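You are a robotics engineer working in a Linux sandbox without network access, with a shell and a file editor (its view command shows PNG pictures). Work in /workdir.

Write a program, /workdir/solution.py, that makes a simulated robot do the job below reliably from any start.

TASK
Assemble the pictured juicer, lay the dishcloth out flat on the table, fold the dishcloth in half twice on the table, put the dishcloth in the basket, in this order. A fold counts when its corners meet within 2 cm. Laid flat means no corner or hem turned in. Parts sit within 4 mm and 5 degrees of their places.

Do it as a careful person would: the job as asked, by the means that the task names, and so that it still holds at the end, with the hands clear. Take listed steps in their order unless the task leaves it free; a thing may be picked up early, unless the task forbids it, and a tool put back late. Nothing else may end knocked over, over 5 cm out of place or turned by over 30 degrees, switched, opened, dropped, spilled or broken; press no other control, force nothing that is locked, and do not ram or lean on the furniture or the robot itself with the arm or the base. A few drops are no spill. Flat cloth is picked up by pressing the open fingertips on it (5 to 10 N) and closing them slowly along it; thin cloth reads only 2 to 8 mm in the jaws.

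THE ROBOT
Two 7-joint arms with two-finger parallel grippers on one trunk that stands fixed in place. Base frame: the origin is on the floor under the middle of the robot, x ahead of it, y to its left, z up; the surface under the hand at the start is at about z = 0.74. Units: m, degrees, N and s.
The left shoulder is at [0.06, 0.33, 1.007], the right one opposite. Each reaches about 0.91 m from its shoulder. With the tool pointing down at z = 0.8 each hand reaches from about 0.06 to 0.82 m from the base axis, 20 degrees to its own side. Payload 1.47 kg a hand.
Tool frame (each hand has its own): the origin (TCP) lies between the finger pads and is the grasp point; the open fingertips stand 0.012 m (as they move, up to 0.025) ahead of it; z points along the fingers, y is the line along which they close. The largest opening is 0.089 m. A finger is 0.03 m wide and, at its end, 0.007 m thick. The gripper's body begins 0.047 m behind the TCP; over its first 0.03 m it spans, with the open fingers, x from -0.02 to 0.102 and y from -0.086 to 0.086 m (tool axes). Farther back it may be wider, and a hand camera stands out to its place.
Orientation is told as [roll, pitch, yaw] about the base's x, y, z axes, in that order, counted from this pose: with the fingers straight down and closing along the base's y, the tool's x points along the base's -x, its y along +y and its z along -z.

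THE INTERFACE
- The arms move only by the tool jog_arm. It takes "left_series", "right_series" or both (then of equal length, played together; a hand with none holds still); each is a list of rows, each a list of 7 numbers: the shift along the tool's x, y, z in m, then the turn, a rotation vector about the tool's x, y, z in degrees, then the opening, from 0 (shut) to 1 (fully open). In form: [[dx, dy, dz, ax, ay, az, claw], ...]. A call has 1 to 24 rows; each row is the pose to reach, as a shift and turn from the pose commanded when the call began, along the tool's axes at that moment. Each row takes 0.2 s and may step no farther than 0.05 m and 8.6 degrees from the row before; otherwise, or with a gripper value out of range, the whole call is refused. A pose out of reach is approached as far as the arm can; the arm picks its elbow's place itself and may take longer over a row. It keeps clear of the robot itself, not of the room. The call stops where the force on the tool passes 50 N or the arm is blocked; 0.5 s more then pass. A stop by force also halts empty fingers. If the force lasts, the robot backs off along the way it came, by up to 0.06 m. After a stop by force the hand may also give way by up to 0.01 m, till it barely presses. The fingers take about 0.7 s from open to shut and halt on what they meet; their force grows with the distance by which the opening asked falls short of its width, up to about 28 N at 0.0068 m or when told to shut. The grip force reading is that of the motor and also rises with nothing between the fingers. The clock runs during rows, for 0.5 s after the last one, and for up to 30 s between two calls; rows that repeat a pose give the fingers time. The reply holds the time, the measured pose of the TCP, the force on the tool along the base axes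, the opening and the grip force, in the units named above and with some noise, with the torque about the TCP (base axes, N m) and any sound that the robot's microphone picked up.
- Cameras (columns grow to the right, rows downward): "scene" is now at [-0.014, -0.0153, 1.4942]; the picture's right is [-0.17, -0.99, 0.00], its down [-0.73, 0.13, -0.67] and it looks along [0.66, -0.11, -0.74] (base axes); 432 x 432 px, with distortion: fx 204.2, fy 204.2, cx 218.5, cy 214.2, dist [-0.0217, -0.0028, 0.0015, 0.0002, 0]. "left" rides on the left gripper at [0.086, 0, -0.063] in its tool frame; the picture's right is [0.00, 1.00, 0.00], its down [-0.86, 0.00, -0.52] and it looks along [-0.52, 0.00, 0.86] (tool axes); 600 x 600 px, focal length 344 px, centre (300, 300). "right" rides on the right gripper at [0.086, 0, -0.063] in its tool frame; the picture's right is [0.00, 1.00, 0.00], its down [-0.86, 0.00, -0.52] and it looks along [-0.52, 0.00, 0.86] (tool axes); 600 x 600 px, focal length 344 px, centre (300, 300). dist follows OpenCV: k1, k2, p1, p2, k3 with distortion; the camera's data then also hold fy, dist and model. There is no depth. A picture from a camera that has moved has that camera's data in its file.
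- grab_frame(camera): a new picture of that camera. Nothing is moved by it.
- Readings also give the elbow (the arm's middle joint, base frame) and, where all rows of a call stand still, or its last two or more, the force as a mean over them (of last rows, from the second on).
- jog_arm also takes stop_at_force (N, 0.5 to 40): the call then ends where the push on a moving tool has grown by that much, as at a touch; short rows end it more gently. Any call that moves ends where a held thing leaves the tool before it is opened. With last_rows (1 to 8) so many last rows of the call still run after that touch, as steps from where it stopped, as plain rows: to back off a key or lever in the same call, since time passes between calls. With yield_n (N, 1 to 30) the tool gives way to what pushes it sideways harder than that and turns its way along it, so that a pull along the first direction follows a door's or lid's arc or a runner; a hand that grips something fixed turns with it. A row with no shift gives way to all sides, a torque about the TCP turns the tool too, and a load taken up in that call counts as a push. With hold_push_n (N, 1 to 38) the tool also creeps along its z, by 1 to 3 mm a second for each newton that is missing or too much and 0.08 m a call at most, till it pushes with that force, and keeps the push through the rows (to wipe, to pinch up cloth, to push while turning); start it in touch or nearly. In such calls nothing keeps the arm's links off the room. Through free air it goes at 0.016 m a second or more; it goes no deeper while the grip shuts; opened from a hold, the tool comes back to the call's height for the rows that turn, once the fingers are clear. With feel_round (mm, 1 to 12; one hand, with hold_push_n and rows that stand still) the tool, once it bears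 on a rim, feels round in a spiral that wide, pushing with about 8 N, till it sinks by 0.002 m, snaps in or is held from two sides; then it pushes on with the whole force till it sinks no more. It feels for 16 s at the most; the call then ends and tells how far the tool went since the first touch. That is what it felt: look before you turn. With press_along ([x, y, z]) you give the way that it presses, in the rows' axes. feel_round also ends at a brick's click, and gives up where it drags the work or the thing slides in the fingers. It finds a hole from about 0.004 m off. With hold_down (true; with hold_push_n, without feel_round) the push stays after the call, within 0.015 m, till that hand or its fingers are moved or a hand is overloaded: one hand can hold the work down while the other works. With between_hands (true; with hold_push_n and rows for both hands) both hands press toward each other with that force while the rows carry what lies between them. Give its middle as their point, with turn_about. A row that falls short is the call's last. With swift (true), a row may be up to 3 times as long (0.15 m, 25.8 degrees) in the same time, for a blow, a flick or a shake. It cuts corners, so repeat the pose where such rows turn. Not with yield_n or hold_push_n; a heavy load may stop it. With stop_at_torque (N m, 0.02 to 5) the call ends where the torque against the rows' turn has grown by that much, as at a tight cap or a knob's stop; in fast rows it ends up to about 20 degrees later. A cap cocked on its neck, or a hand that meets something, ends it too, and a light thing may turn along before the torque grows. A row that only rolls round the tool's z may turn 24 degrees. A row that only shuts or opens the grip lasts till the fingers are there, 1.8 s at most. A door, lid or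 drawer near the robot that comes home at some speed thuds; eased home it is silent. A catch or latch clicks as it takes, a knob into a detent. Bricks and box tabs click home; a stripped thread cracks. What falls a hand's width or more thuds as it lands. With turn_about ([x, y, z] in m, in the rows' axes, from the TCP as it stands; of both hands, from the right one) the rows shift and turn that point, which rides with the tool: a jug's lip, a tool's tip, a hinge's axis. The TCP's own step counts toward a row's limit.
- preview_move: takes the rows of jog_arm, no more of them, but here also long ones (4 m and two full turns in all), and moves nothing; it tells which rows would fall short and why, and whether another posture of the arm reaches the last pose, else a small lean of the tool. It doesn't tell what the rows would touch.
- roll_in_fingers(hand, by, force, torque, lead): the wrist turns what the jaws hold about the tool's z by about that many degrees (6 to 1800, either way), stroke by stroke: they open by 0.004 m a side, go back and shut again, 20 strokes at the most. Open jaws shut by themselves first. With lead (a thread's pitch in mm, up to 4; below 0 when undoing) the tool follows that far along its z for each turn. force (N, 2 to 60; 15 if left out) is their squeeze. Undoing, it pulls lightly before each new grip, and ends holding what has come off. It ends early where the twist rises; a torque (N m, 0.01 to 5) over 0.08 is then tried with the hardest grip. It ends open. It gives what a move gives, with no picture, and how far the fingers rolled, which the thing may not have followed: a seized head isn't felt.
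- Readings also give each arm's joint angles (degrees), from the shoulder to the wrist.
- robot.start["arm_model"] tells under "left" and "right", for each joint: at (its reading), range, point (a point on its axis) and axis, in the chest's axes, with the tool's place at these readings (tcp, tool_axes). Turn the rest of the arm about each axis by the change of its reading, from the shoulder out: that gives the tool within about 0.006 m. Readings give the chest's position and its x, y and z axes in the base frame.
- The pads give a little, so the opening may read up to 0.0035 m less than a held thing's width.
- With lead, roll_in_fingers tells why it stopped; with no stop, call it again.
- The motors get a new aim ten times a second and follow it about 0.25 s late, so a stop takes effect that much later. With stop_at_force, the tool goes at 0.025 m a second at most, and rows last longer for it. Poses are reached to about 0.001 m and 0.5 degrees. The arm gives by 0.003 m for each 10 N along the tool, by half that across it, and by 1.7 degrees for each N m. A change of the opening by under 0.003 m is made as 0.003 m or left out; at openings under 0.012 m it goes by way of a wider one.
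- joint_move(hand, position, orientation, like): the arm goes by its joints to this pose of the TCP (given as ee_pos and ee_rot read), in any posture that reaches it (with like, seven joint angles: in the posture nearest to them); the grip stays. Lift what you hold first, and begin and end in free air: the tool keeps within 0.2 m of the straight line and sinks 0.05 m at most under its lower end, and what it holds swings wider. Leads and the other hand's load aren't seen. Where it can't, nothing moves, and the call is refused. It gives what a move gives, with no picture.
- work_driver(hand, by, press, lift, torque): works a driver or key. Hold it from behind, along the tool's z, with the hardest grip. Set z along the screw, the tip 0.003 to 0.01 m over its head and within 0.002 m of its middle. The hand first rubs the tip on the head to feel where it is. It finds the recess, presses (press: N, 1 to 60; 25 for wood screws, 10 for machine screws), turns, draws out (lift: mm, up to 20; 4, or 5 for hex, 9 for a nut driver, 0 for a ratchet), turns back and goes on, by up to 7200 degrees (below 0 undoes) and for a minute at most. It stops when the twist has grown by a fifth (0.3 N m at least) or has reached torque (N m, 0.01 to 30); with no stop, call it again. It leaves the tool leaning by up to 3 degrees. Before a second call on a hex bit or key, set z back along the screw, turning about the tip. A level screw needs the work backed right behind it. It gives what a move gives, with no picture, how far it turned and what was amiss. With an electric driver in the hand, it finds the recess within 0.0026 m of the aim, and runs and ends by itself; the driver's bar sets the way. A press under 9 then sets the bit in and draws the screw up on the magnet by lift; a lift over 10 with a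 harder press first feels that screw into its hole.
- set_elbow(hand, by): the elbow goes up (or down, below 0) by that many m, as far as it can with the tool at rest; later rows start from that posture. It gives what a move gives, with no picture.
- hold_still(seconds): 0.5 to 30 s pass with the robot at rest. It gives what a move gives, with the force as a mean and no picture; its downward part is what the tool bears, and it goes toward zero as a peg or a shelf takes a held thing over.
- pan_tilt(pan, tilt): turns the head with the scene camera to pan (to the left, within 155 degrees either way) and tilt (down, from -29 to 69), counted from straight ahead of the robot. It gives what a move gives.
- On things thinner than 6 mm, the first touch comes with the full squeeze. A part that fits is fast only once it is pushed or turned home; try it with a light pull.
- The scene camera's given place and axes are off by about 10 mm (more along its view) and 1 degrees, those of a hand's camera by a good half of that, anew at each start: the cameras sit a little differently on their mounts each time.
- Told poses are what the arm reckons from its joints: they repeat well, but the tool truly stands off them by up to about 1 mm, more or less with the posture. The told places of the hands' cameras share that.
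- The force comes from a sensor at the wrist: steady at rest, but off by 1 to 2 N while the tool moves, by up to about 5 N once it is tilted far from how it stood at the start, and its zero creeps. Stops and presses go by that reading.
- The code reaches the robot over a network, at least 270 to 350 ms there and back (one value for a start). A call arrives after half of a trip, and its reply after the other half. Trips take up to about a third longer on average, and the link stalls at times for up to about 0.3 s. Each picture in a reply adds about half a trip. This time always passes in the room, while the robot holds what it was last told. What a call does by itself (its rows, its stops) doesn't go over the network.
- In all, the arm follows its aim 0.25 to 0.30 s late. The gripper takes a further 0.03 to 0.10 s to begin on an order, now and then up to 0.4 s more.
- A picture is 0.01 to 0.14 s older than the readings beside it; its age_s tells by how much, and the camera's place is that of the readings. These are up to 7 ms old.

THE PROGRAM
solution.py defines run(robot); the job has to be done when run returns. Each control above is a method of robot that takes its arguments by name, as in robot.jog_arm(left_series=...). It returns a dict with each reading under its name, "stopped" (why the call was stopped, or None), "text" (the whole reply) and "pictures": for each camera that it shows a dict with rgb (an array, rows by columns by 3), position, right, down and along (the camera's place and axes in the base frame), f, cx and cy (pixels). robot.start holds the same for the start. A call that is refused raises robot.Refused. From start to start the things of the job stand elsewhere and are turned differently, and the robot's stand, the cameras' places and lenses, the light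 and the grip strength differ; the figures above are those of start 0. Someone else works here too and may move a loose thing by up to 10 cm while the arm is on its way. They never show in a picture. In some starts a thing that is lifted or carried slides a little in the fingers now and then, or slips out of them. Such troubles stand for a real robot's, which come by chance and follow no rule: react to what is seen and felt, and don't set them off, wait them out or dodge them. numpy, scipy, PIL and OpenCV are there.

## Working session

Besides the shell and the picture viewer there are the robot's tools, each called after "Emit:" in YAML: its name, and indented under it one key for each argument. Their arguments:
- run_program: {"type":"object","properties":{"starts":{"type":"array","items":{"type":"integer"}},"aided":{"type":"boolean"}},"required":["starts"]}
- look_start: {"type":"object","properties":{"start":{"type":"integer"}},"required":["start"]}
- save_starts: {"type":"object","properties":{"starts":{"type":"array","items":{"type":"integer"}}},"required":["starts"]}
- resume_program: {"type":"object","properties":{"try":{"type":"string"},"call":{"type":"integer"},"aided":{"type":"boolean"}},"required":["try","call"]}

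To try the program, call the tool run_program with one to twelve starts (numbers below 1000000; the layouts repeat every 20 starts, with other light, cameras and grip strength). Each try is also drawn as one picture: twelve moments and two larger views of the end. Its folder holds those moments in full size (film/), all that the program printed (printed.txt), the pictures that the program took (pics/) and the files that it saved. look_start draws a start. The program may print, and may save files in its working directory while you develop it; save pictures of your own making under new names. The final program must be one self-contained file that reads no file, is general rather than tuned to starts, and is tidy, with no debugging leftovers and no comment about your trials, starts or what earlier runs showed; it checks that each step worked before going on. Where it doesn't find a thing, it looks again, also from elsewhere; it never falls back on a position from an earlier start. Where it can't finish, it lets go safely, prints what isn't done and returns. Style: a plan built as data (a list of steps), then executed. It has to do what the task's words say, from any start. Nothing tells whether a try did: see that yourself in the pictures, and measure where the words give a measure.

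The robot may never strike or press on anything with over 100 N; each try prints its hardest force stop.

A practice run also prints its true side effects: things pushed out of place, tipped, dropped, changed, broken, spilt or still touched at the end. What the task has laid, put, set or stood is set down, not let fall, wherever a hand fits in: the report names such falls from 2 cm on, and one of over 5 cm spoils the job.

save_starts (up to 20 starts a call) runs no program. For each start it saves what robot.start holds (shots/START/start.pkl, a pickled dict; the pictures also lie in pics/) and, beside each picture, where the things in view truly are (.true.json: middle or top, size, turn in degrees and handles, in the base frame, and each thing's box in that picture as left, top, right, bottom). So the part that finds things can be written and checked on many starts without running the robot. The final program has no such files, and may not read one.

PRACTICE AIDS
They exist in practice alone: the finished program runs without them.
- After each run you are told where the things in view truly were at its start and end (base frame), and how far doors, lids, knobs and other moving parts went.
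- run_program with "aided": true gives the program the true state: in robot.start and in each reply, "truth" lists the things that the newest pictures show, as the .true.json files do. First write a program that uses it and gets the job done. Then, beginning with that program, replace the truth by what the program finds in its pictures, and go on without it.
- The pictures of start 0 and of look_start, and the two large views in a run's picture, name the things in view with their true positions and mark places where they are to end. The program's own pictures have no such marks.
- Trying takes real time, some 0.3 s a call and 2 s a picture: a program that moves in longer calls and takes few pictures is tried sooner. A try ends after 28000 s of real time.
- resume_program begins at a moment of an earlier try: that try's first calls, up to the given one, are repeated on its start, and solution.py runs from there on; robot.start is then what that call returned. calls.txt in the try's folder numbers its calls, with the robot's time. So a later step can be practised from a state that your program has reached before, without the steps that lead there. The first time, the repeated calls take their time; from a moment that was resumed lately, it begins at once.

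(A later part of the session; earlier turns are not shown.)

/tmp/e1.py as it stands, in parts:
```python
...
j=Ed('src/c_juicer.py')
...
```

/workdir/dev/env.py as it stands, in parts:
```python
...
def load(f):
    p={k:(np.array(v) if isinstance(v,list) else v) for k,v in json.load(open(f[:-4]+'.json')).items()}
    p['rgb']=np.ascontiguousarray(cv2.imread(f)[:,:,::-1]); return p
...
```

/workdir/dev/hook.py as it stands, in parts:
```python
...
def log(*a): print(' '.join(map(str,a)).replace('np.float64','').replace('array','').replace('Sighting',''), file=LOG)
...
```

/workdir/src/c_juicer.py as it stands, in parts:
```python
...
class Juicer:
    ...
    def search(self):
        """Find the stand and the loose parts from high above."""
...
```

```bash
cd /workdir && cp -r src dev/src_055 && cat dev/build.sh && cat dev/x16.py && cat dev/sum.py && python3 dev/sum.py 055 | cut -c1-220 | head -150
```

```text
#!/bin/bash
# build.sh [experiment file]: with a file, a practice build; without, the final program
cd /workdir
if [ -n "$1" ]; then cat src/*.py dev/hook.py "$1" > solution.py; else cat src/*.py | grep -v '^ *log(' > solution.py; fi
python3 -m py_compile solution.py && rm -rf __pycache__
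def experiment(robot):
    global SETBACKS
    SETBACKS = 2; SNAP.append('right')
    shake = Cloth.shake_out; rounds = []
    def limited(*a):
        rounds.append(1)
        if len(rounds) > 7: raise RuntimeError('rounds')
        shake(*a)
    Cloth.shake_out = limited
    real_run(robot)
"""sum.py RUN [v]: per start, the true state of the cloth at the end of each step"""
import sys,re,glob,ast,itertools,numpy as np
def cloth(l):
    m=re.search(r"\('CLOTH', (\[\[.*?\]\]), ([\d.]+), ([\d.]+)\)",l)
    return m and (np.array(ast.literal_eval(m[1])),float(m[2]),float(m[3]))
def mm(v): return '/'.join(str(int(round(1000*x))) for x in v)
for d in sorted(glob.glob(f'/workdir/runs/{int(sys.argv[1]):03d}_start*'),key=lambda s:int(s.split('start')[1])):
    out=[]; n=0; step=''; last=None
    def close():
        if last is None: return
        c,o,top=last; D=sorted(np.linalg.norm(a-b) for a,b in itertools.combinations(c,2))
        if 'flat' in step: out.append(f"FLAT@{n} open {o} up {mm(c[:,2]-.741)} sides {mm(np.linalg.norm(c-np.roll(c,1,0),axis=1))}")
        elif 'once' in step: out.append(f"F1@{n} {mm(D[:2])}")
        elif 'again' in step: out.append(f"F2@{n} {mm(D[-1:])}")
        elif 'put the' in step: out.append(f"IN@{n} {mm(D[-1:])}")
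    for l in open(d+'/log.txt'):
        m=re.match(r'  #(\d+)',l)
        if m: n=int(m[1])
        if l.startswith('STEP'): close(); step=l; last=None
        if l.startswith('look') and cloth(l):
            last=cloth(l)
            if 'flat' in step: out.append(f'{last[1]}@{n}')
        if l.startswith('stretched'): s=float(l.split()[1])
        if l.startswith('over') and 'flat' in step: out.append(f'[{s:.3f}]')
        if l.startswith('draw'): out.append('draw')
        if l.startswith('scooped'): out.append(f"w{float(l.split()[1])*1000:.1f}")
        if l.startswith(('SLIP','TROUBLE')): out.append(f'!!@{n} '+l.strip()[:60])
        if l.startswith(('RuntimeError','ValueError','TypeError','IndexError','AttributeError','NameError','KeyError')): out.append('!!'+l.strip()[:80])
        if m and 'STOP' in l and 'STOP force' not in l and '): force' not in l and 'fit the' not in step: out.append(f'!@{n} '+l.split('STOP ')[1][:40].strip())
        if m and ('OOR' in l or 'would meet' in l): out.append(f'oor@{n}')
        if l.startswith('wall'): out.append(l.strip())
    print(d.split('start')[1],' '.join(out))
81 0.44@173 [0.281] 0.96@207 [0.306] 1.0@239 1.0@249 [0.277] 1.0@281 [0.258] 0.99@313 !@324 stopped in row 2 (left hand): the held t [0.219] 0.87@352 [0.263] 1.0@384 1.0@394 [0.244] 1.0@426 1.0@436 FLAT@436 open 1.0 up 0
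82 0.45@177 [0.246] 0.94@211 [0.285] 1.0@243 FLAT@243 open 1.0 up 5/2/0/11 sides 294/387/296/391 F1@263 6/7 w3.8 F2@315 8 w6.3 IN@347 21 wall 1505 sim 781.1
86 !!@208 TROUBLE the lime cone does not sit in its place !!@307 TROUBLE the lime cone does not sit in its place !!@341 TROUBLE the lime cone does not sit in its place wall 1222 sim 826.6
87 !!@159 TROUBLE the lime cone is not to be seen standing anywhere !!@191 TROUBLE the lime cone is not to be seen standing anywhere !!@223 TROUBLE the lime cone is not to be seen standing anywhere wall 702 sim 478.8
88 0.47@166 [0.283] oor@187 0.41@214 [0.152] oor@236 oor@238 !@239 stopped in row 4 (left hand): the force 0.51@251 !!@277 SLIP the left hand has not got hold of the dishcloth 0.5@294 [0.235] 0.95@328 [0.287] 0.96@370 [0
89 0.42@175 !!@175 SLIP the right hand cannot reach a pose 0.42@189 [0.287] oor@215 0.37@229 oor@238 oor@241 oor@242 !!@242 SLIP the left hand is held up on its way 0.37@259 oor@268 oor@269 oor@271 oor@272 !!@272 SLIP th
91 0.41@162 [0.242] 0.9@196 [0.252] !@214 stopped in row 19 (left hand): the arm w oor@215 oor@216 0.69@228 oor@237 oor@240 oor@241 !!@241 SLIP the left hand is held up on its way 0.67@258 [0.359] oor@278 0.98@292 [0.322
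93 oor@117 0.46@180 [0.258] 0.93@215 [0.298] 0.99@249 [0.277] 1.0@281 1.0@291 FLAT@291 open 1.0 up 0/0/0/10 sides 295/396/296/386 F1@310 2/13 w3.6 F2@362 13 w5.6 IN@394 9 wall 1732 sim 899.6
94 0.43@174 [0.262] 0.88@208 [0.292] 0.99@240 [0.288] 1.0@272 FLAT@272 open 1.0 up 5/2/0/5 sides 294/390/295/393 F1@292 5/10 w4.0 F2@344 10 w6.4 IN@388 26 wall 1643 sim 857.1
95 0.39@177 [0.331] oor@197 0.61@211 [0.337] oor@231 0.71@245 [0.295] 0.65@279 [0.263] 0.96@313 [0.320] 1.0@345 FLAT@345 open 1.0 up 3/11/10/3 sides 299/393/291/389 !!@364 TROUBLE the corners of the first fold do not mee
96 0.41@222 [0.266] 0.53@256 [0.358] 0.97@291 [0.285] 1.0@323 1.0@333 FLAT@333 open 1.0 up 8/0/3/16 sides 295/392/293/391 F1@352 6/10 w4.4 oor@396 oor@397 F2@404 15 w6.7 IN@448 15 wall 1798 sim 1035.0
99 0.45@167 [0.279] oor@200 oor@202 0.63@213 [0.310] oor@232 0.33@247 [0.180] 0.75@283 !@301 stopped in row 2 (left hand): the held t !@308 stopped in row 2 (left hand): the held t [0.363] 0.62@336 [0.367] oor@355 1.0@36
```

```bash
cd /workdir && cat dev/f3.py; python3 dev/f3.py 055; ls dev; cat dev/x15.py dev/x12.py dev/x3.py dev/res.sh
```

```text
"""f3.py RUN: corner offsets in the packet's own frame (toward crease 2, toward the hems, up), layers from the table up as folded"""
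import sys,re,glob,ast,itertools,numpy as np
def cloth(l):
    m=re.search(r"\('CLOTH', (\[\[.*?\]\]), ([\d.]+), ([\d.]+)\)",l)
    return m and np.array(ast.literal_eval(m[1]))
I=lambda v:re.sub(r' +',' ',str(np.round(1000*np.array(v)).astype(int))).replace('[ ','[')
D=lambda c:round(1000*max(np.linalg.norm(a-b) for a,b in itertools.combinations(c,2)))
for d in sorted(glob.glob(f'/workdir/runs/{int(sys.argv[1]):03d}_start*'),key=lambda s:int(s.split('start')[1])):
    L=open(d+'/log.txt').read().split('\n'); j=[i for i,l in enumerate(L) if l.startswith('jut')]
    if not j: continue
    s=j[-1]; c=cloth(next(l for l in L[s::-1] if l.startswith('slid'))); o=np.argsort(c[:,2]); out=[]
    f=lambda c,u,v:' '.join(I([(p-c.mean(0))[:2]@u,(p-c.mean(0))[:2]@v]) for p in c[o])+f' D{D(c)}'
    U=np.array([-1,0]),np.array([0,1])
    out.append('F2 '+f(c,*U)+' z'+I(c[o,2]-.74)); yaw=sense=None
    for l in L:
        if re.match(r'basket [\d.]+ ',l): yaw=np.radians(float(re.search(r'yaw=(-?\d+)',l)[1]))
    for l in L[s:]:
        if l.startswith('basket way'): out.append('pitch '+l[11:]); sense=int(l.split()[3])
        if l.startswith('scooped'): out.append('sc '+f(cloth(l),*U))
        if l.startswith('released') and sense: out.append('IN '+f(cloth(l),sense*np.array([np.cos(yaw),np.sin(yaw)]),np.array([np.sin(yaw),-np.cos(yaw)])*-1)+' z'+I(cloth(l)[o,2]-.745))
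    print(d.split('start')[1],' | '.join(out))
81 F2 [1 -1] [-4 -1] [3 2] [0 1] D8 z[2 3 3 8] | pitch 12 1 | sc [-1 -2] [-3 -1] [2 2] [3 1] D7 | pitch 6 1 | IN [2 2] [-3 -1] [-1 2] [1 -3] D7 z[2 6 4 7]
82 F2 [3 -1] [2 2] [-2 1] [-3 -2] D7 z[1 3 3 4] | pitch 0 1 | sc [1 0] [-1 1] [1 0] [-1 -1] D5 | pitch 0 1 | IN [0 9] [-3 3] [-1 -1] [5 -11] D21 z[1 2 3 3]
88 F2 [186 -5] [-192 3] [199 -1] [-192 3] D391 z[-19 1 3 11] | sc [180 -10] [-191 8] [199 -4] [-190 8] D390
91 F2 [4 -2] [1 0] [-2 1] [-3 1] D10 z[1 4 6 8] | pitch 0 1 | sc [1 -1] [-3 0] [-1 0] [1 1] D7 | pitch 0 1 | IN [3 5] [-4 4] [-3 0] [4 -9] D15 z[1 4 6 7]
93 F2 [2 -2] [7 1] [-6 -1] [-3 2] D12 z[2 6 7 12] | pitch 0 1 | sc [-1 -1] [4 0] [-6 -1] [1 2] D10 | pitch 0 1 | IN [3 0] [0 3] [-4 0] [1 -4] D9 z[3 6 9 8]
94 F2 [1 -2] [5 3] [-6 -1] [1 -1] D11 z[1 1 2 8] | pitch 24 1 | sc [-2 -2] [3 2] [-6 -1] [5 0] D13 | pitch 21 1 | IN [15 6] [-5 2] [-9 -3] [-1 -5] D26 z[3 1 1 6]
96 F2 [4 2] [3 4] [-4 -1] [-3 -5] D14 z[1 3 6 12] | pitch 18 1 | sc [0 0] [0 2] [-4 -2] [4 -1] D14 | pitch 6 1 | IN [1 2] [-4 2] [-3 1] [6 -5] D15 z[1 3 6 11]
build.sh
bway.py
cache
cal.py
calt.py
caps.py
col.py
crop.py
cs.py
data.py
e_cloth_017.py
ed.py
ends.py
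env.py
f1.py
f2.py
f3.py
flat.py
flip.py
grips.py
hook.py
jsum.py
k1.py
layouts.py
lg.py
lib0.py
looks.py
mkset.py
mont.py
pics.py
pr.sh
prof.py
prof2.py
prof3.py
res.sh
sec.sh
sheet.py
slides.py
snaps.sh
src_028
src_035
src_048
src_055
strip.py
sum.py
t1.py
t2.py
t_cal.py
t_cal2.py
t_cal3.py
t_find.py
t_hang.py
t_heap.py
t_ik.py
t_lay.py
t_open.py
t_reach.py
t_room.py
t_side.py
t_stow.py
t_sup.py
t_tilt.py
top.py
two.py
x1.py
x10.py
x10h.py
x11.py
x12.py
x13.py
x14.py
x15.py
x16.py
x2.py
x3.py
x4.py
x5.py
x6.py
x7.py
x8.py
x9.py
def experiment(robot):
    SNAP.append('right')
    b, J, C = restored(robot); C.basket_home = C.basket
    C.stow()
def experiment(robot):
    global SETBACKS
    SETBACKS = 0; SNAP.append('right')
    b, J, C = restored(robot)
    plan = make_plan(b, J, C)
    print(execute([Step(s.goal, s.action, lambda: None) for s in plan[FIRST:]], (Trouble, robot.Refused)))
FIRST = 13
def experiment(robot):
    global SETBACKS
    SETBACKS = 1; SNAP.append('right')
    b = Body(robot); J = real_juicer(robot, b); C = Cloth(b, J)
    shake = C.shake_out; rounds = []
    def limited(*a):
        rounds.append(1)
        if len(rounds) > 6: raise RuntimeError('rounds')
        shake(*a)
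    C.shake_out = limited
    print(execute(make_plan(b, J, C)[9:], (Trouble, robot.Refused)), len(rounds))
#!/bin/bash
# res.sh EXPERIMENT RUN START CALL: practice build that begins from the saved state after that call (log numbering); prints the call to resume from
cd /workdir; dev/build.sh $1 && python3 - $2 $3 $4 <<'PY' >> solution.py
import sys,pickle,zlib,base64,re
d=f'runs/{int(sys.argv[1]):03d}_start{sys.argv[2]}'; S=pickle.load(open(d+'/states.pkl','rb')); n=int(sys.argv[3])
ref=sum(1 for l in open(d+'/log.txt') if (m:=re.match(r'  #(\d+) \S+ REFUSED',l)) and int(m[1])<=n)
print('STATE =',base64.b64encode(zlib.compress(pickle.dumps((n-ref,S[n])))))
print(d,'call',n-ref,file=sys.stderr)
PY
```

```bash
cd /workdir && cat dev/hook.py | head -120; for r in 49 50 51 52 53; do echo == $r; python3 dev/f3.py $r | cut -c1-260; done
```

```text
# ---- practice-only logging ----
import pickle, time, traceback, sys
np.set_printoptions(precision=4, suppress=True, linewidth=200)
LOG = open("log.txt", "w", buffering=1)
NAMES={'stand':'juicer stand','cup':'juice cup','strainer':'pip strainer','sieve':'pulp sieve','lime cone':'lime cone','lemon cone':'lemon cone','dome':'dust dome','grip':'dome grip'}
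def log(*a): print(' '.join(map(str,a)).replace('np.float64','').replace('array','').replace('Sighting',''), file=LOG)
class Spy:
    def __init__(s, robot):
        s._r = robot; s.start = robot.start; s.Refused = robot.Refused; s.n = 0; s.truth = {}; s.t = 0; s.hist=[]; s.t0=time.time(); s.note(robot.start)
    def note(s, r):
        for t in r.get('truth') or []: s.truth[t['name']] = t
        if r.get('truth'): s.hist.append((s.n, r['truth'], {k:v for k,v in r.items() if k.endswith(('ee_pos','ee_rot','width','time_s'))}))
    def __getattr__(s, name):
        f = getattr(s._r, name)
        def call(**kw):
            keep_state(s.n)
            try: r = f(**kw)
            except s.Refused as e:
                s.n += 1; log(f'  #{s.n} {name} REFUSED', e); raise
            s.n += 1; s.note(r); s.t = r.get('time_s', s.t)
            if name == 'grab_frame': log(f'  #{s.n} pic', kw['camera']); return r
            hs = [h for h in HANDS if h + '_series' in kw or kw.get('hand') == h] or ['left']
            o = {k: v for k, v in kw.items() if k not in ('left_series', 'right_series', 'position', 'orientation', 'like', 'hand', 'press_along')}
            extra = [l.replace('out of reach, approached as far as the arm can', 'OOR') for l in r['text'].split('\n') if not l.startswith(('left_', 'right_', 'time_s', 'chest', 'head', 'truth')) and l.strip() and 'stops so far' not in l and 'all rows' not in l.lower() and 'joints allow' not in l]
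            log(f'  #{s.n} {s.t} {name[:5]}', len(kw.get(hs[0] + '_series', [])), o or '', *[f"{h[0]} {r[h+'_ee_pos']} {r[h+'_ee_rot']} F{r.get(h+'_mean force', r[h+'_wrist_force'])} w{r[h+'_grip_width']}" for h in hs], 'STOP ' + r['stopped'].split('; the commanded')[0].replace('the force on the tool changed by as much as was asked','force') if r['stopped'] else '', ' | '.join(l for l in extra if not (r['stopped'] and l[:15] in r['stopped']))[:300], {k:v for k,v in r.items() if k not in s.start and k not in ('truth','stopped','text') and 'mean' not in k and 'allow' not in k and 'stopped' not in k and 'reach' not in k and k not in ('heard','stops so far')} or '')
            return r
        return call
    def foot(s, part):
        t = s.truth.get(NAMES[part.name])
        if not t: return None
        c = np.array([*t['centre'][:2], t['foot_top_z'][0]])
        if part.name == 'cup': c[:2] -= 0.018 * toward(t['yaw'])
        return c, t['tilt'], t['yaw']
real_run = run
def run(robot):
    global SPY
    SPY = Spy(robot)
    try: experiment(SPY)
    except Exception:
        log(traceback.format_exc()); print(traceback.format_exc().strip().split('\n')[-1][:200])
    finally:
        keep_state(SPY.n); pickle.dump(STATES, open('states.pkl', 'wb'))
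        pickle.dump(SPY.hist, open('truth.pkl', 'wb'))
        if BODIES: pickle.dump(BODIES[0].cameras, open('cameras.pkl', 'wb'))
        log('wall', round(time.time() - SPY.t0), 'sim', SPY.t)
BODIES = []
_init = Body.__init__
def _init2(self, robot): _init(self, robot); BODIES.append(self)
Body.__init__ = _init2
def _cloth(s):
    t = s.truth.get('dishcloth')
    return t and ('CLOTH', t['own_corners'], t['lies_open'], t['top_z'])
def _outline(s, o):
    return ('OUT area %.4f whole %d size %.3f %.3f' % (o.area, o.whole, *o.size), [(*np.round(c.place, 3).tolist(), round(float(c.quality), 2)) for c in o.corners], s.cloth())
Spy.cloth, Spy.outline = _cloth, _outline
def fake_juicer(robot, b):
    J = Juicer(b); t = robot.truth['juicer stand']
    J.seen[STAND] = Sighting(np.r_[t['centre'][:2], TABLE]); J.level = lambda: 0.973
    return J
STANDS = [[0.383, -0.042], [0.458, 0.15], [0.43, 0.047], [0.431, 0.0], [0.409, 0.132], [0.329, 0.007], [0.442, -0.045], [0.309, -0.029], [0.386, 0.048], [0.295, 0.149], [0.317, 0.143], [0.308, -0.037], [0.337, -0.003], [0.338, 0.189], [0.407, -0.016], [0.445, 0.125], [0.491, 0.149], [0.384, 0.125], [0.344, 0.033], [0.413, 0.077]]
def layout_index(robot):
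    return int(np.argmin(np.linalg.norm(np.array(STANDS) - robot.truth['juicer stand']['centre'][:2], axis=1)))
def real_juicer(robot, b):
    J = Juicer(b); J.search(); J.true_up(); J.level = lambda: 0.973
    return J
STATES = {}; LIVE = {}
def _track(cls):
    init = cls.__init__
    def init2(self, *a): init(self, *a); LIVE[cls.__name__] = self
    cls.__init__ = init2
for _c in (Body, Juicer, Cloth): _track(_c)
def _plain(v):
    if isinstance(v, dict): return ('dict', [(_plain(k), _plain(x)) for k, x in v.items()])
    if isinstance(v, (list, tuple)): return (type(v).__name__, [_plain(x) for x in v])
    if isinstance(v, Part): return ('part', v.name)
    if isinstance(v, Fitting): return ('fitting', v.part.name)
    if isinstance(v, (Arm, Sighting, Outline, Corner, Basket, Pinch, Hem)): return ('obj', type(v).__name__, _plain(dict(v.__dict__)))
    return ('raw', v)
def _live(v):
    if v[0] == 'dict': return {_live(k): _live(x) for k, x in v[1]}
    if v[0] in ('list', 'tuple'): return {'list': list, 'tuple': tuple}[v[0]](map(_live, v[1]))
    if v[0] == 'fitting': return next(f for f in FITTINGS if f.part.name == v[1])
    if v[0] == 'part': return next(p for p in PARTS if p.name == v[1])
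    if v[0] == 'obj': o = object.__new__(globals()[v[1]]); o.__dict__.update(_live(v[2])); return o
    return v[1]
def keep_state(n):
    with suppress(Exception): STATES[n] = pickle.dumps({k: _plain({a: x for a, x in o.__dict__.items() if not callable(x) and a not in ('robot', 'body', 'juicer', 'views', 'level', 'reading')}) for k, o in LIVE.items()})
def restored(robot):
    import base64, zlib
    n, blob = pickle.loads(zlib.decompress(base64.b64decode(STATE))); st = pickle.loads(blob); robot.n = n
    b, J, C = (object.__new__(c) for c in (Body, Juicer, Cloth))
    for o in (b, J, C): o.__dict__.update(_live(st[type(o).__name__])); LIVE[type(o).__name__] = o
    b.robot, b.reading, J.body, J.views, C.body, C.juicer = robot, robot.start, b, [], b, J
    if len(J.stack) < 8: J.level = lambda: 0.973
    BODIES.append(b)
    return b, J, C
SNAP = []
def _snap(s):
    for cam in SNAP: s.grab_frame(camera=cam)
Spy.snap = _snap
def true_corners(): return np.array(SPY.truth['dishcloth']['own_corners'])
def try_pinch(b, C, hand, spot, inward, yaw, inner, opening, lean, force, steps=12):
    yaw = yaw + wrap(bearing(across(inward)) - yaw, 180)
    tool = tips_at(spot + (inner - opening / 2) * inward, TABLE + 0.0006, yaw, lean * inward, opening)
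    b.move(hand, np.r_[shifted(tool, z=0.04), opening], shifted(tool, z=0.012), step=0.02, wait=1)
    shares = np.r_[np.zeros(7), np.linspace(0, 1, steps)]
    C.rub(hand, b.aim[hand], np.outer(shares, opening / 2 * inward), opening * (1 - shares), force)
    lifted = shifted(tool, opening / 2 * inward, 0.012)
    for _ in range(2):
        if not b.move(hand, np.r_[lifted, 0], wait=1): break
    C.pinches[hand] = Pinch(tips_at(spot + (inner - PINCH_OPENING / 2) * inward, TABLE, yaw, (0, 0), PINCH_OPENING), inward, spot)
    return lifted
== 49
== 50
74 F2 [3 -9] [-2 6] [-5 8] [6 -3] D19 z[2 3 4 15] | sc [3 -9] [-3 5] [-5 7] [6 -4] D19
== 51
== 52
74 F2 [-9 -3] [5 2] [8 5] [-4 -6] D19 z[2 3 5 16] | pitch 6 1 | sc [-8 -3] [2 3] [4 5] [3 -4] D16 | pitch 6 1 | IN [-9 2] [4 -1] [2 -3] [2 2] D18 z[3 2 4 17]
== 53
74 F2 [-9 -3] [5 2] [7 5] [-4 -6] D19 z[2 3 5 16] | pitch 24 1 | sc [-9 -3] [2 2] [4 5] [3 -5] D18 | pitch 24 1 | IN [-9 6] [5 -4] [2 0] [3 -2] D17 z[1 1 2 11]
```

```bash
cd /workdir && cat > dev/f4.py <<'EOF'
"""f4.py RUN: the four corners relative to the hand at each logged moment of the stow: (along fingers' width, across, down)"""
import sys,re,glob,ast,numpy as np
from scipy.spatial.transform import Rotation as R
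def cloth(l):
    m=re.search(r"\('CLOTH', (\[\[.*?\]\]), ([\d.]+), ([\d.]+)\)",l)
    return m and np.array(ast.literal_eval(m[1]))
I=lambda v:re.sub(r' +',' ',str(np.round(1000*np.array(v)).astype(int))).replace('[ ','[')
for d in sorted(glob.glob(f'/workdir/runs/{int(sys.argv[1]):03d}_start*'),key=lambda s:int(s.split('start')[1])):
    L=open(d+'/log.txt').read().split('\n'); j=[i for i,l in enumerate(L) if l.startswith('basket way')]
    if not j: continue
    print(d.split('start')[1], L[j[-1]]); o=None
    for l in L[j[0]:]:
        m=re.search(r" r \[(.*?)\] \[(.*?)\]",l)
        if m: p,rot=(np.array(ast.literal_eval('['+m[k]+']')) for k in (1,2))
        if l.startswith(('scooped','over','laid','released','mid')) and cloth(l) is not None:
            c=cloth(l)
            if o is None: o=np.argsort(c[:,2])
            A=R.from_euler('xyz',rot,degrees=True).as_matrix()@np.diag([-1,1,-1])
            u=-A[:,0].copy(); u[2]=0; u/=np.linalg.norm(u); v=np.array([-u[1],u[0],0])
            print('  ',l[:8].split()[0].ljust(8),np.round(rot),' '.join(I([(q-p)@u,(q-p)@v,(q-p)[2]]) for q in c[o]))
EOF
python3 dev/f4.py 55; python3 dev/f4.py 52; python3 dev/f4.py 53
```

```text
81 basket way 6 1
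   scooped  [-46.   0.  92.] [70 -188 -19] [73 -185 -18] [71 -190 -17] [72 -184 -13]
   over     [-33.  13. 168.] [25 -21 -198] [23 -27 -199] [27 -27 -202] [30 -29 -193]
   laid     [ -4.   6. 171.] [54 -161 -39] [55 -164 -37] [57 -167 -35] [59 -163 -34]
   released [ -4.   6. 171.] [54 -187 -99] [55 -190 -97] [57 -192 -95] [59 -188 -94]
82 basket way 0 1
   scooped  [-46.   0.  92.] [69 -187 -20] [70 -188 -17] [69 -187 -15] [68 -187 -15]
   over     [ -30.    3. -172.] [28 -7 -201] [36 -16 -201] [40 -27 -198] [52 -17 -191]
   laid     [  -4.    0. -171.] [56 -164 -40] [63 -168 -39] [66 -165 -38] [76 -160 -38]
   released [  -4.    0. -171.] [56 -189 -100] [62 -192 -99] [66 -190 -98] [76 -184 -98]
91 basket way 0 1
   scooped  [-46.  -0.  93.] [69 -184 -20] [70 -188 -16] [70 -186 -15] [71 -184 -13]
   over     [ -30.    0. -177.] [35 -10 -197] [44 -19 -197] [44 -21 -196] [60 -20 -188]
   laid     [  -4.   -0. -177.] [68 -156 -40] [70 -162 -37] [73 -161 -35] [81 -154 -34]
   released [  -4.   -0. -177.] [68 -180 -99] [70 -186 -96] [74 -186 -94] [82 -179 -93]
93 basket way 0 1
   scooped  [-46.   0.  96.] [70 -184 -18] [71 -179 -14] [69 -189 -12] [73 -183 -10]
   over     [-39.   8. 150.] [34 -15 -195] [31 -25 -193] [32 -29 -197] [39 -30 -186]
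   laid     [ -4.   0. 153.] [68 -155 -38] [65 -158 -35] [68 -162 -32] [72 -156 -33]
   released [ -4.   0. 153.] [68 -180 -97] [64 -183 -94] [68 -187 -91] [72 -182 -92]
94 basket way 21 1
   scooped  [-46.   0.  91.] [68 -188 -20] [72 -184 -20] [69 -192 -19] [70 -182 -11]
   over     [ -32.   26. -170.] [3 -21 -202] [-2 -35 -202] [-11 -44 -205] [-8 -47 -193]
   laid     [  -4.   22. -163.] [33 -144 -37] [33 -165 -39] [38 -170 -39] [41 -162 -33]
   released [  -4.   22. -163.] [33 -171 -97] [33 -192 -99] [38 -196 -99] [41 -189 -94]
96 basket way 6 1
   scooped  [-46.   0.  91.] [74 -188 -19] [76 -188 -17] [72 -192 -14] [73 -184 -6]
   over     [-33.  13. 170.] [7 -12 -208] [25 -32 -211] [23 -39 -207] [37 -44 -196]
   laid     [ -4.   6. 174.] [54 -167 -40] [53 -172 -38] [54 -171 -35] [61 -162 -30]
   released [ -4.   6. 174.] [54 -192 -100] [53 -197 -98] [54 -196 -95] [61 -187 -90]
74 basket way 6 1
   scooped  [-45.   0.  92.] [71 -183 -17] [65 -193 -17] [73 -181 -16] [64 -182 -5]
   over     [ -25.    8. -146.] [41 -3 -199] [33 -23 -205] [34 -18 -199] [44 -32 -188]
   laid     [ -10.    7. -145.] [54 -160 -39] [49 -173 -38] [54 -162 -37] [50 -162 -24]
   released [ -10.    7. -144.] [52 -185 -98] [47 -197 -97] [53 -187 -96] [49 -186 -83]
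74 basket way 24 1
   scooped  [-46.   0.  91.] [68 -193 -18] [73 -182 -17] [76 -180 -16] [66 -181 -5]
   over     [ -32.   34. -160.] [-37 -53 -199] [-26 -28 -199] [-25 -44 -195] [-22 -61 -184]
   laid     [  -8.   30. -152.] [-11 -174 -37] [4 -165 -37] [0 -167 -36] [0 -166 -27]
   released [  -8.   30. -152.] [-6 -178 -95] [8 -169 -95] [4 -170 -94] [5 -170 -85]
```

```bash
cd /workdir && cat dev/ed.py; grep -h "would meet" runs/055_start*/log.txt | cut -c1-420 | head -5; echo; grep -n "pitch\|nudge\|^rim\|^basket" runs/055_start{88,94,99,81,96}/log.txt | cut -c1-200; python3 - <<'EOF'
import json,glob
for i in range(20):
    f=sorted(glob.glob(f'/workdir/shots/{i}/pics/*scene*.true.json'))[0]
    T=json.load(open(f)); T=T if isinstance(T,list) else T.get('things',T)
    d={t['name']:t for t in T}
    if i==0: print(list(d))
    b=[t for n,t in d.items() if 'basket' in n][0]; l=[t for n,t in d.items() if 'leaf' in n]
    print(i,b['centre'],b['yaw'],d['dishcloth']['centre'] if 'dishcloth' in d else None, l and (l[0]['centre'],l[0]['yaw']))
EOF
```

```text
class Ed:
    def __init__(s,f): s.f='/workdir/'+f; s.s=open(s.f).read()
    def between(s,a,b):
        assert s.s.count(a)==1,(s.s.count(a),a); i=s.s.index(a); return s.s[i:s.s.index(b,i)] if b else s.s[i:]
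    def rep(s,old,new):
        assert s.s.count(old)==1,(s.s.count(old),old[:70]); s.s=s.s.replace(old,new); open(s.f,'w').write(s.s)
    def cut(s,a,b,new): s.rep(s.between(a,b),new)
  #187 436.0 jog_a 22  l [0.2102, -0.3465, 1.04] [59.4, 0.2, 179.9] F[-0.4, -0.1, -0.2] w0.0027 r [0.4797, -0.3652, 1.0354] [-30.2, 14.1, 176.2] F[1.3, -0.4, -0.5] w0.0027  left hand OOR: row 8 (row 8: the arm would meet the other arm; short by 0.021 m and 1.0 degrees) 
  #236 556.0 jog_a 9  l [0.2885, -0.0857, 0.8959] [2.4, -1.7, -172.4] F[-13.5, 33.9, -0.3] w0.042  left hand OOR: row 3 (row 3: the arm would meet the other arm; short by 0.013 m and 0.0 degrees) 
  #238 557.4 jog_a 18  l [0.2887, -0.0855, 0.8984] [2.3, 0.5, -174.5] F[-10.4, 24.0, -1.7] w0.042  left hand OOR: row 1 (row 1: the arm would meet the other arm; short by 0.036 m and 0.0 degrees) 
  #420 977.3 jog_a 20  l [0.1688, -0.1442, 0.7711] [0.0, -0.1, 89.9] F[0.4, 0.4, 0.6] w0.0416 r [0.1767, -0.4094, 0.7713] [8.1, -3.7, 89.8] F[-0.2, -0.3, -0.7] w0.0424  right hand OOR: row 18 (row 18: the arm would meet the robot's body; short by 0.004 m and 0.0 degrees) 
  #215 476.9 jog_a 21  l [0.2044, -0.3358, 1.056] [60.3, -0.4, -180.0] F[0.2, 0.5, 0.0] w0.0029 r [0.4835, -0.3649, 1.0601] [-30.6, 14.4, 176.2] F[0.0, -0.1, 0.4] w0.0029  left hand OOR: row 6 (row 6: the arm would meet the other arm; short by 0.006 m and 0.0 degrees) 

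runs/055_start88/log.txt:238:basket 0.832942008972168 Basket(centre=([ 0.659, -0.337]), yaw=-108)
runs/055_start88/log.txt:290:basket 0.8320921659469604 Basket(centre=([ 0.658, -0.335]), yaw=-108)
runs/055_start88/log.txt:291:nudge Basket(centre=([ 0.6694, -0.335 ]), yaw=-108)
runs/055_start88/log.txt:295:rim 0.0053
runs/055_start88/log.txt:305:basket 0.833949089050293 Basket(centre=([ 0.669, -0.336]), yaw=-108)
runs/055_start88/log.txt:354:basket 0.8352212309837341 Basket(centre=([ 0.671, -0.337]), yaw=-108)
runs/055_start88/log.txt:414:basket 0.8372532725334167 Basket(centre=([ 0.67 , -0.338]), yaw=-108)
runs/055_start88/log.txt:462:basket 0.8368468284606934 Basket(centre=([ 0.669, -0.339]), yaw=-108)
runs/055_start88/log.txt:521:basket 0.833520770072937 Basket(centre=([ 0.668, -0.337]), yaw=-108)
runs/055_start88/log.txt:567:basket 0.8379337787628174 Basket(centre=([ 0.67 , -0.338]), yaw=-108)
runs/055_start88/log.txt:613:basket 0.8353790044784546 Basket(centre=([ 0.669, -0.336]), yaw=-108)
runs/055_start88/log.txt:775:basket 0.8335981369018555 Basket(centre=([ 0.671, -0.337]), yaw=-108)
runs/055_start94/log.txt:246:basket 0.7677048444747925 Basket(centre=([ 0.869, -0.412]), yaw=-60)
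runs/055_start94/log.txt:295:basket 0.8944433927536011 Basket(centre=([ 0.871, -0.413]), yaw=-60)
runs/055_start94/log.txt:340:basket 0.8949880599975586 Basket(centre=([ 0.873, -0.411]), yaw=-60)
runs/055_start94/log.txt:386:basket 0.8965397477149963 Basket(centre=([ 0.872, -0.412]), yaw=-60)
runs/055_start94/log.txt:509:basket 0.8928520679473877 Basket(centre=([ 0.871, -0.413]), yaw=-60)
runs/055_start94/log.txt:510:basket way 24 1
runs/055_start94/log.txt:511:nudge Basket(centre=([ 0.8292, -0.408 ]), yaw=np.int64(-85))
runs/055_start94/log.txt:515:rim 0.0055
runs/055_start94/log.txt:525:basket 0.8848294019699097 Basket(centre=([ 0.831, -0.405]), yaw=-84)
runs/055_start94/log.txt:532:basket way 21 1
runs/055_start94/log.txt:551:basket 0.8050352931022644 Basket(centre=([ 0.83 , -0.403]), yaw=-84)
runs/055_start99/log.txt:239:basket 0.8279677033424377 Basket(centre=([ 0.683, -0.265]), yaw=-93)
runs/055_start99/log.txt:288:basket 0.8397411704063416 Basket(centre=([ 0.676, -0.269]), yaw=-96)
runs/055_start99/log.txt:289:nudge Basket(centre=([ 0.6982, -0.269 ]), yaw=-96)
runs/055_start99/log.txt:293:rim 0.0051
runs/055_start99/log.txt:303:basket 0.8483291864395142 Basket(centre=([ 0.69 , -0.267]), yaw=-96)
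runs/055_start99/log.txt:351:basket 0.8150324821472168 Basket(centre=([ 0.692, -0.268]), yaw=-96)
runs/055_start99/log.txt:402:basket 0.8476991057395935 Basket(centre=([ 0.691, -0.266]), yaw=-96)
runs/055_start99/log.txt:475:basket 0.8493469953536987 Basket(centre=([ 0.693, -0.267]), yaw=-96)
runs/055_start99/log.txt:522:basket 0.8509618043899536 Basket(centre=([ 0.692, -0.268]), yaw=-96)
runs/055_start99/log.txt:571:basket 0.8521387577056885 Basket(centre=([ 0.691, -0.266]), yaw=-96)
runs/055_start99/log.txt:617:basket 0.8422388434410095 Basket(centre=([ 0.69 , -0.267]), yaw=-96)
runs/055_start81/log.txt:245:basket 0.7725278735160828 Basket(centre=([ 0.839, -0.283]), yaw=-102)
runs/055_start81/log.txt:294:basket 0.8570287227630615 Basket(centre=([ 0.841, -0.284]), yaw=-102)
runs/055_start81/log.txt:339:basket 0.8612396717071533 Basket(centre=([ 0.843, -0.285]), yaw=-102)
runs/055_start81/log.txt:398:basket 0.8592360615730286 Basket(centre=([ 0.842, -0.283]), yaw=-102)
runs/055_start81/log.txt:444:basket 0.8597924709320068 Basket(centre=([ 0.841, -0.284]), yaw=-102)
runs/055_start81/log.txt:499:basket 0.8620909452438354 Basket(centre=([ 0.843, -0.285]), yaw=-102)
runs/055_start81/log.txt:544:basket 0.8591212034225464 Basket(centre=([ 0.842, -0.283]), yaw=-102)
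runs/055_start81/log.txt:603:basket 0.8600703477859497 Basket(centre=([ 0.841, -0.284]), yaw=-102)
runs/055_start81/log.txt:738:basket 0.8642589449882507 Basket(centre=([ 0.843, -0.285]), yaw=-102)
runs/055_start81/log.txt:739:basket way 12 1
runs/055_start81/log.txt:740:nudge Basket(centre=([ 0.7991, -0.2854]), yaw=np.int64(-102))
runs/055_start81/log.txt:744:rim 0.0048
runs/055_start81/log.txt:754:basket 0.8763764500617981 Basket(centre=([ 0.803, -0.283]), yaw=-102)
runs/055_start81/log.txt:761:basket way 6 1
runs/055_start81/log.txt:780:basket 0.8132565021514893 Basket(centre=([ 0.802, -0.284]), yaw=-102)
runs/055_start96/log.txt:315:basket 0.771388828754425 Basket(centre=([ 0.839, -0.247]), yaw=-81)
runs/055_start96/log.txt:364:basket 0.8708614110946655 Basket(centre=([ 0.841, -0.242]), yaw=-81)
runs/055_start96/log.txt:414:basket 0.8643007278442383 Basket(centre=([ 0.84, -0.24]), yaw=-81)
runs/055_start96/log.txt:460:basket 0.8662169575691223 Basket(centre=([ 0.842, -0.244]), yaw=-81)
runs/055_start96/log.txt:595:basket 0.8776276111602783 Basket(centre=([ 0.841, -0.242]), yaw=-81)
runs/055_start96/log.txt:596:basket way 18 1
runs/055_start96/log.txt:597:nudge Basket(centre=([ 0.7992, -0.2512]), yaw=np.int64(-100))
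runs/055_start96/log.txt:601:rim 0.0052
runs/055_start96/log.txt:611:basket 0.8737083673477173 Basket(centre=([ 0.804, -0.249]), yaw=-99)
runs/055_start96/log.txt:618:basket way 6 1
runs/055_start96/log.txt:637:basket 0.8099142909049988 Basket(centre=([ 0.803, -0.25 ]), yaw=-99)
['juicer stand', 'juice cup', 'pip strainer', 'pulp sieve', 'lemon cone', 'dust dome', 'lime cone', 'dome grip', 'dishcloth', 'table', 'linen tray', 'leaflet', 'draining tray']Traceback (most recent call last):
  File "<stdin>", line 7, in <module>
IndexError: list index out of range
```

```bash
cd /workdir && python3 - <<'EOF'
import json,glob
for i in range(20):
    d={}
    for f in sorted(glob.glob(f'/workdir/shots/{i}/pics/*.true.json')):
        T=json.load(open(f)); T=T if isinstance(T,list) else T.get('things',T)
        d.update({t['name']:t for t in T})
    g=lambda n:(d[n]['centre'][:2],d[n].get('yaw')) if n in d else None
    print(i,'edge',round(d['table']['centre'][0]-.4,3),'basket',g('linen tray'),'cloth',g('dishcloth'),'leaf',g('leaflet'),'stand',g('juicer stand')[0])
print(d['linen tray'],d['leaflet'])
EOF
```

```text
Traceback (most recent call last):
  File "<stdin>", line 8, in <module>
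KeyError: 'centre'
```

```bash
cd /workdir && python3 - <<'EOF'
import json,glob
for i in range(20):
    d={}
    for f in sorted(glob.glob(f'/workdir/shots/{i}/pics/*.true.json')):
        T=json.load(open(f)); T=T if isinstance(T,list) else T.get('things',T)
        d.update({t['name']:t for t in T})
    c=lambda t:[round(x,3) for x in (t.get('centre') or t.get('top') or t.get('top_centre') or [0,0])[:2]]
    g=lambda n:(c(d[n]),d[n].get('yaw')) if n in d else None
    if i==0: print(d['table'],d['linen tray'],d['leaflet'])
    print(i,'edge',round(c(d['table'])[0]-.4,3),'basket',g('linen tray'),'cloth',g('dishcloth'),'leaf',g('leaflet'),'stand',g('juicer stand')[0])
EOF
```

```text
{'name': 'table', 'top': [0.585, 0.165, 0.74], 'size': [1.92, 0.78], 'yaw': 90.0} {'name': 'linen tray', 'top': [0.771, -0.402, 0.745], 'size': [0.254, 0.204], 'yaw': -116.0} {'name': 'leaflet', 'centre': [0.715, 0.02, 0.873], 'size': [0.42, 0.193, 0.265], 'yaw': -90.0, 'tilt': 0, 'foot_top_z': [0.74, 1.005], 'box': [141, 159, 233, 235]}
0 edge 0.185 basket ([0.771, -0.402], -116.0) cloth ([0.365, -0.425], None) leaf ([0.715, 0.02], -90.0) stand [0.383, -0.042]
1 edge 0.335 basket None cloth ([0.515, -0.263], None) leaf ([0.855, 0.208], -98.0) stand [0.458, 0.15]
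2 edge 0.285 basket ([0.742, -0.302], -81.0) cloth ([0.467, -0.27], None) leaf ([0.81, 0.099], -91.0) stand [0.43, 0.047]
3 edge 0.285 basket ([0.8, -0.346], -98.0) cloth ([0.461, -0.316], None) leaf None stand [0.431, 0.0]
4 edge 0.235 basket ([0.765, -0.295], -77.0) cloth ([0.435, -0.23], None) leaf ([0.767, 0.165], -88.0) stand [0.409, 0.132]
5 edge 0.185 basket ([0.793, -0.354], -73.0) cloth ([0.371, -0.365], None) leaf ([0.714, 0.083], -91.0) stand [0.329, 0.007]
6 edge 0.285 basket ([0.85, -0.393], -72.0) cloth ([0.471, -0.455], None) leaf ([0.809, 0.028], -86.0) stand [0.442, -0.045]
7 edge 0.185 basket ([0.698, -0.414], -78.0) cloth ([0.393, -0.446], None) leaf ([0.705, 0.111], -94.0) stand [0.309, -0.029]
8 edge 0.185 basket ([0.656, -0.336], -109.0) cloth ([0.362, -0.259], None) leaf ([0.718, 0.111], -96.0) stand [0.386, 0.048]
9 edge 0.185 basket ([0.695, -0.234], -62.0) cloth ([0.376, -0.181], None) leaf ([0.713, 0.235], -91.0) stand [0.295, 0.149]
10 edge 0.185 basket ([0.768, -0.276], -102.0) cloth ([0.398, -0.238], None) leaf ([0.718, 0.115], -88.0) stand [0.317, 0.143]
11 edge 0.185 basket ([0.706, -0.408], -86.0) cloth ([0.39, -0.387], None) leaf ([0.717, -0.022], -93.0) stand [0.308, -0.037]
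12 edge 0.235 basket ([0.819, -0.398], -94.0) cloth ([0.414, -0.378], None) leaf ([0.761, 0.007], -94.0) stand [0.337, -0.003]
13 edge 0.235 basket ([0.777, -0.225], -116.0) cloth ([0.429, -0.123], None) leaf ([0.761, 0.226], -87.0) stand [0.338, 0.189]
14 edge 0.285 basket ([0.869, -0.412], -61.0) cloth ([0.469, -0.451], None) leaf ([0.818, 0.065], -91.0) stand [0.407, -0.016]
15 edge 0.285 basket ([0.882, -0.25], -74.0) cloth ([0.495, -0.279], None) leaf None stand [0.445, 0.125]
16 edge 0.335 basket ([0.838, -0.242], -81.0) cloth ([0.53, -0.285], None) leaf None stand [0.491, 0.149]
17 edge 0.235 basket ([0.811, -0.249], -94.0) cloth ([0.438, -0.283], None) leaf ([0.758, 0.159], -91.0) stand [0.384, 0.125]
18 edge 0.185 basket ([0.789, -0.352], -82.0) cloth ([0.384, -0.302], None) leaf ([0.715, 0.07], -90.0) stand [0.344, 0.033]
19 edge 0.235 basket ([0.683, -0.265], -93.0) cloth ([0.445, -0.348], None) leaf ([0.765, 0.131], -87.0) stand [0.413, 0.077]
```

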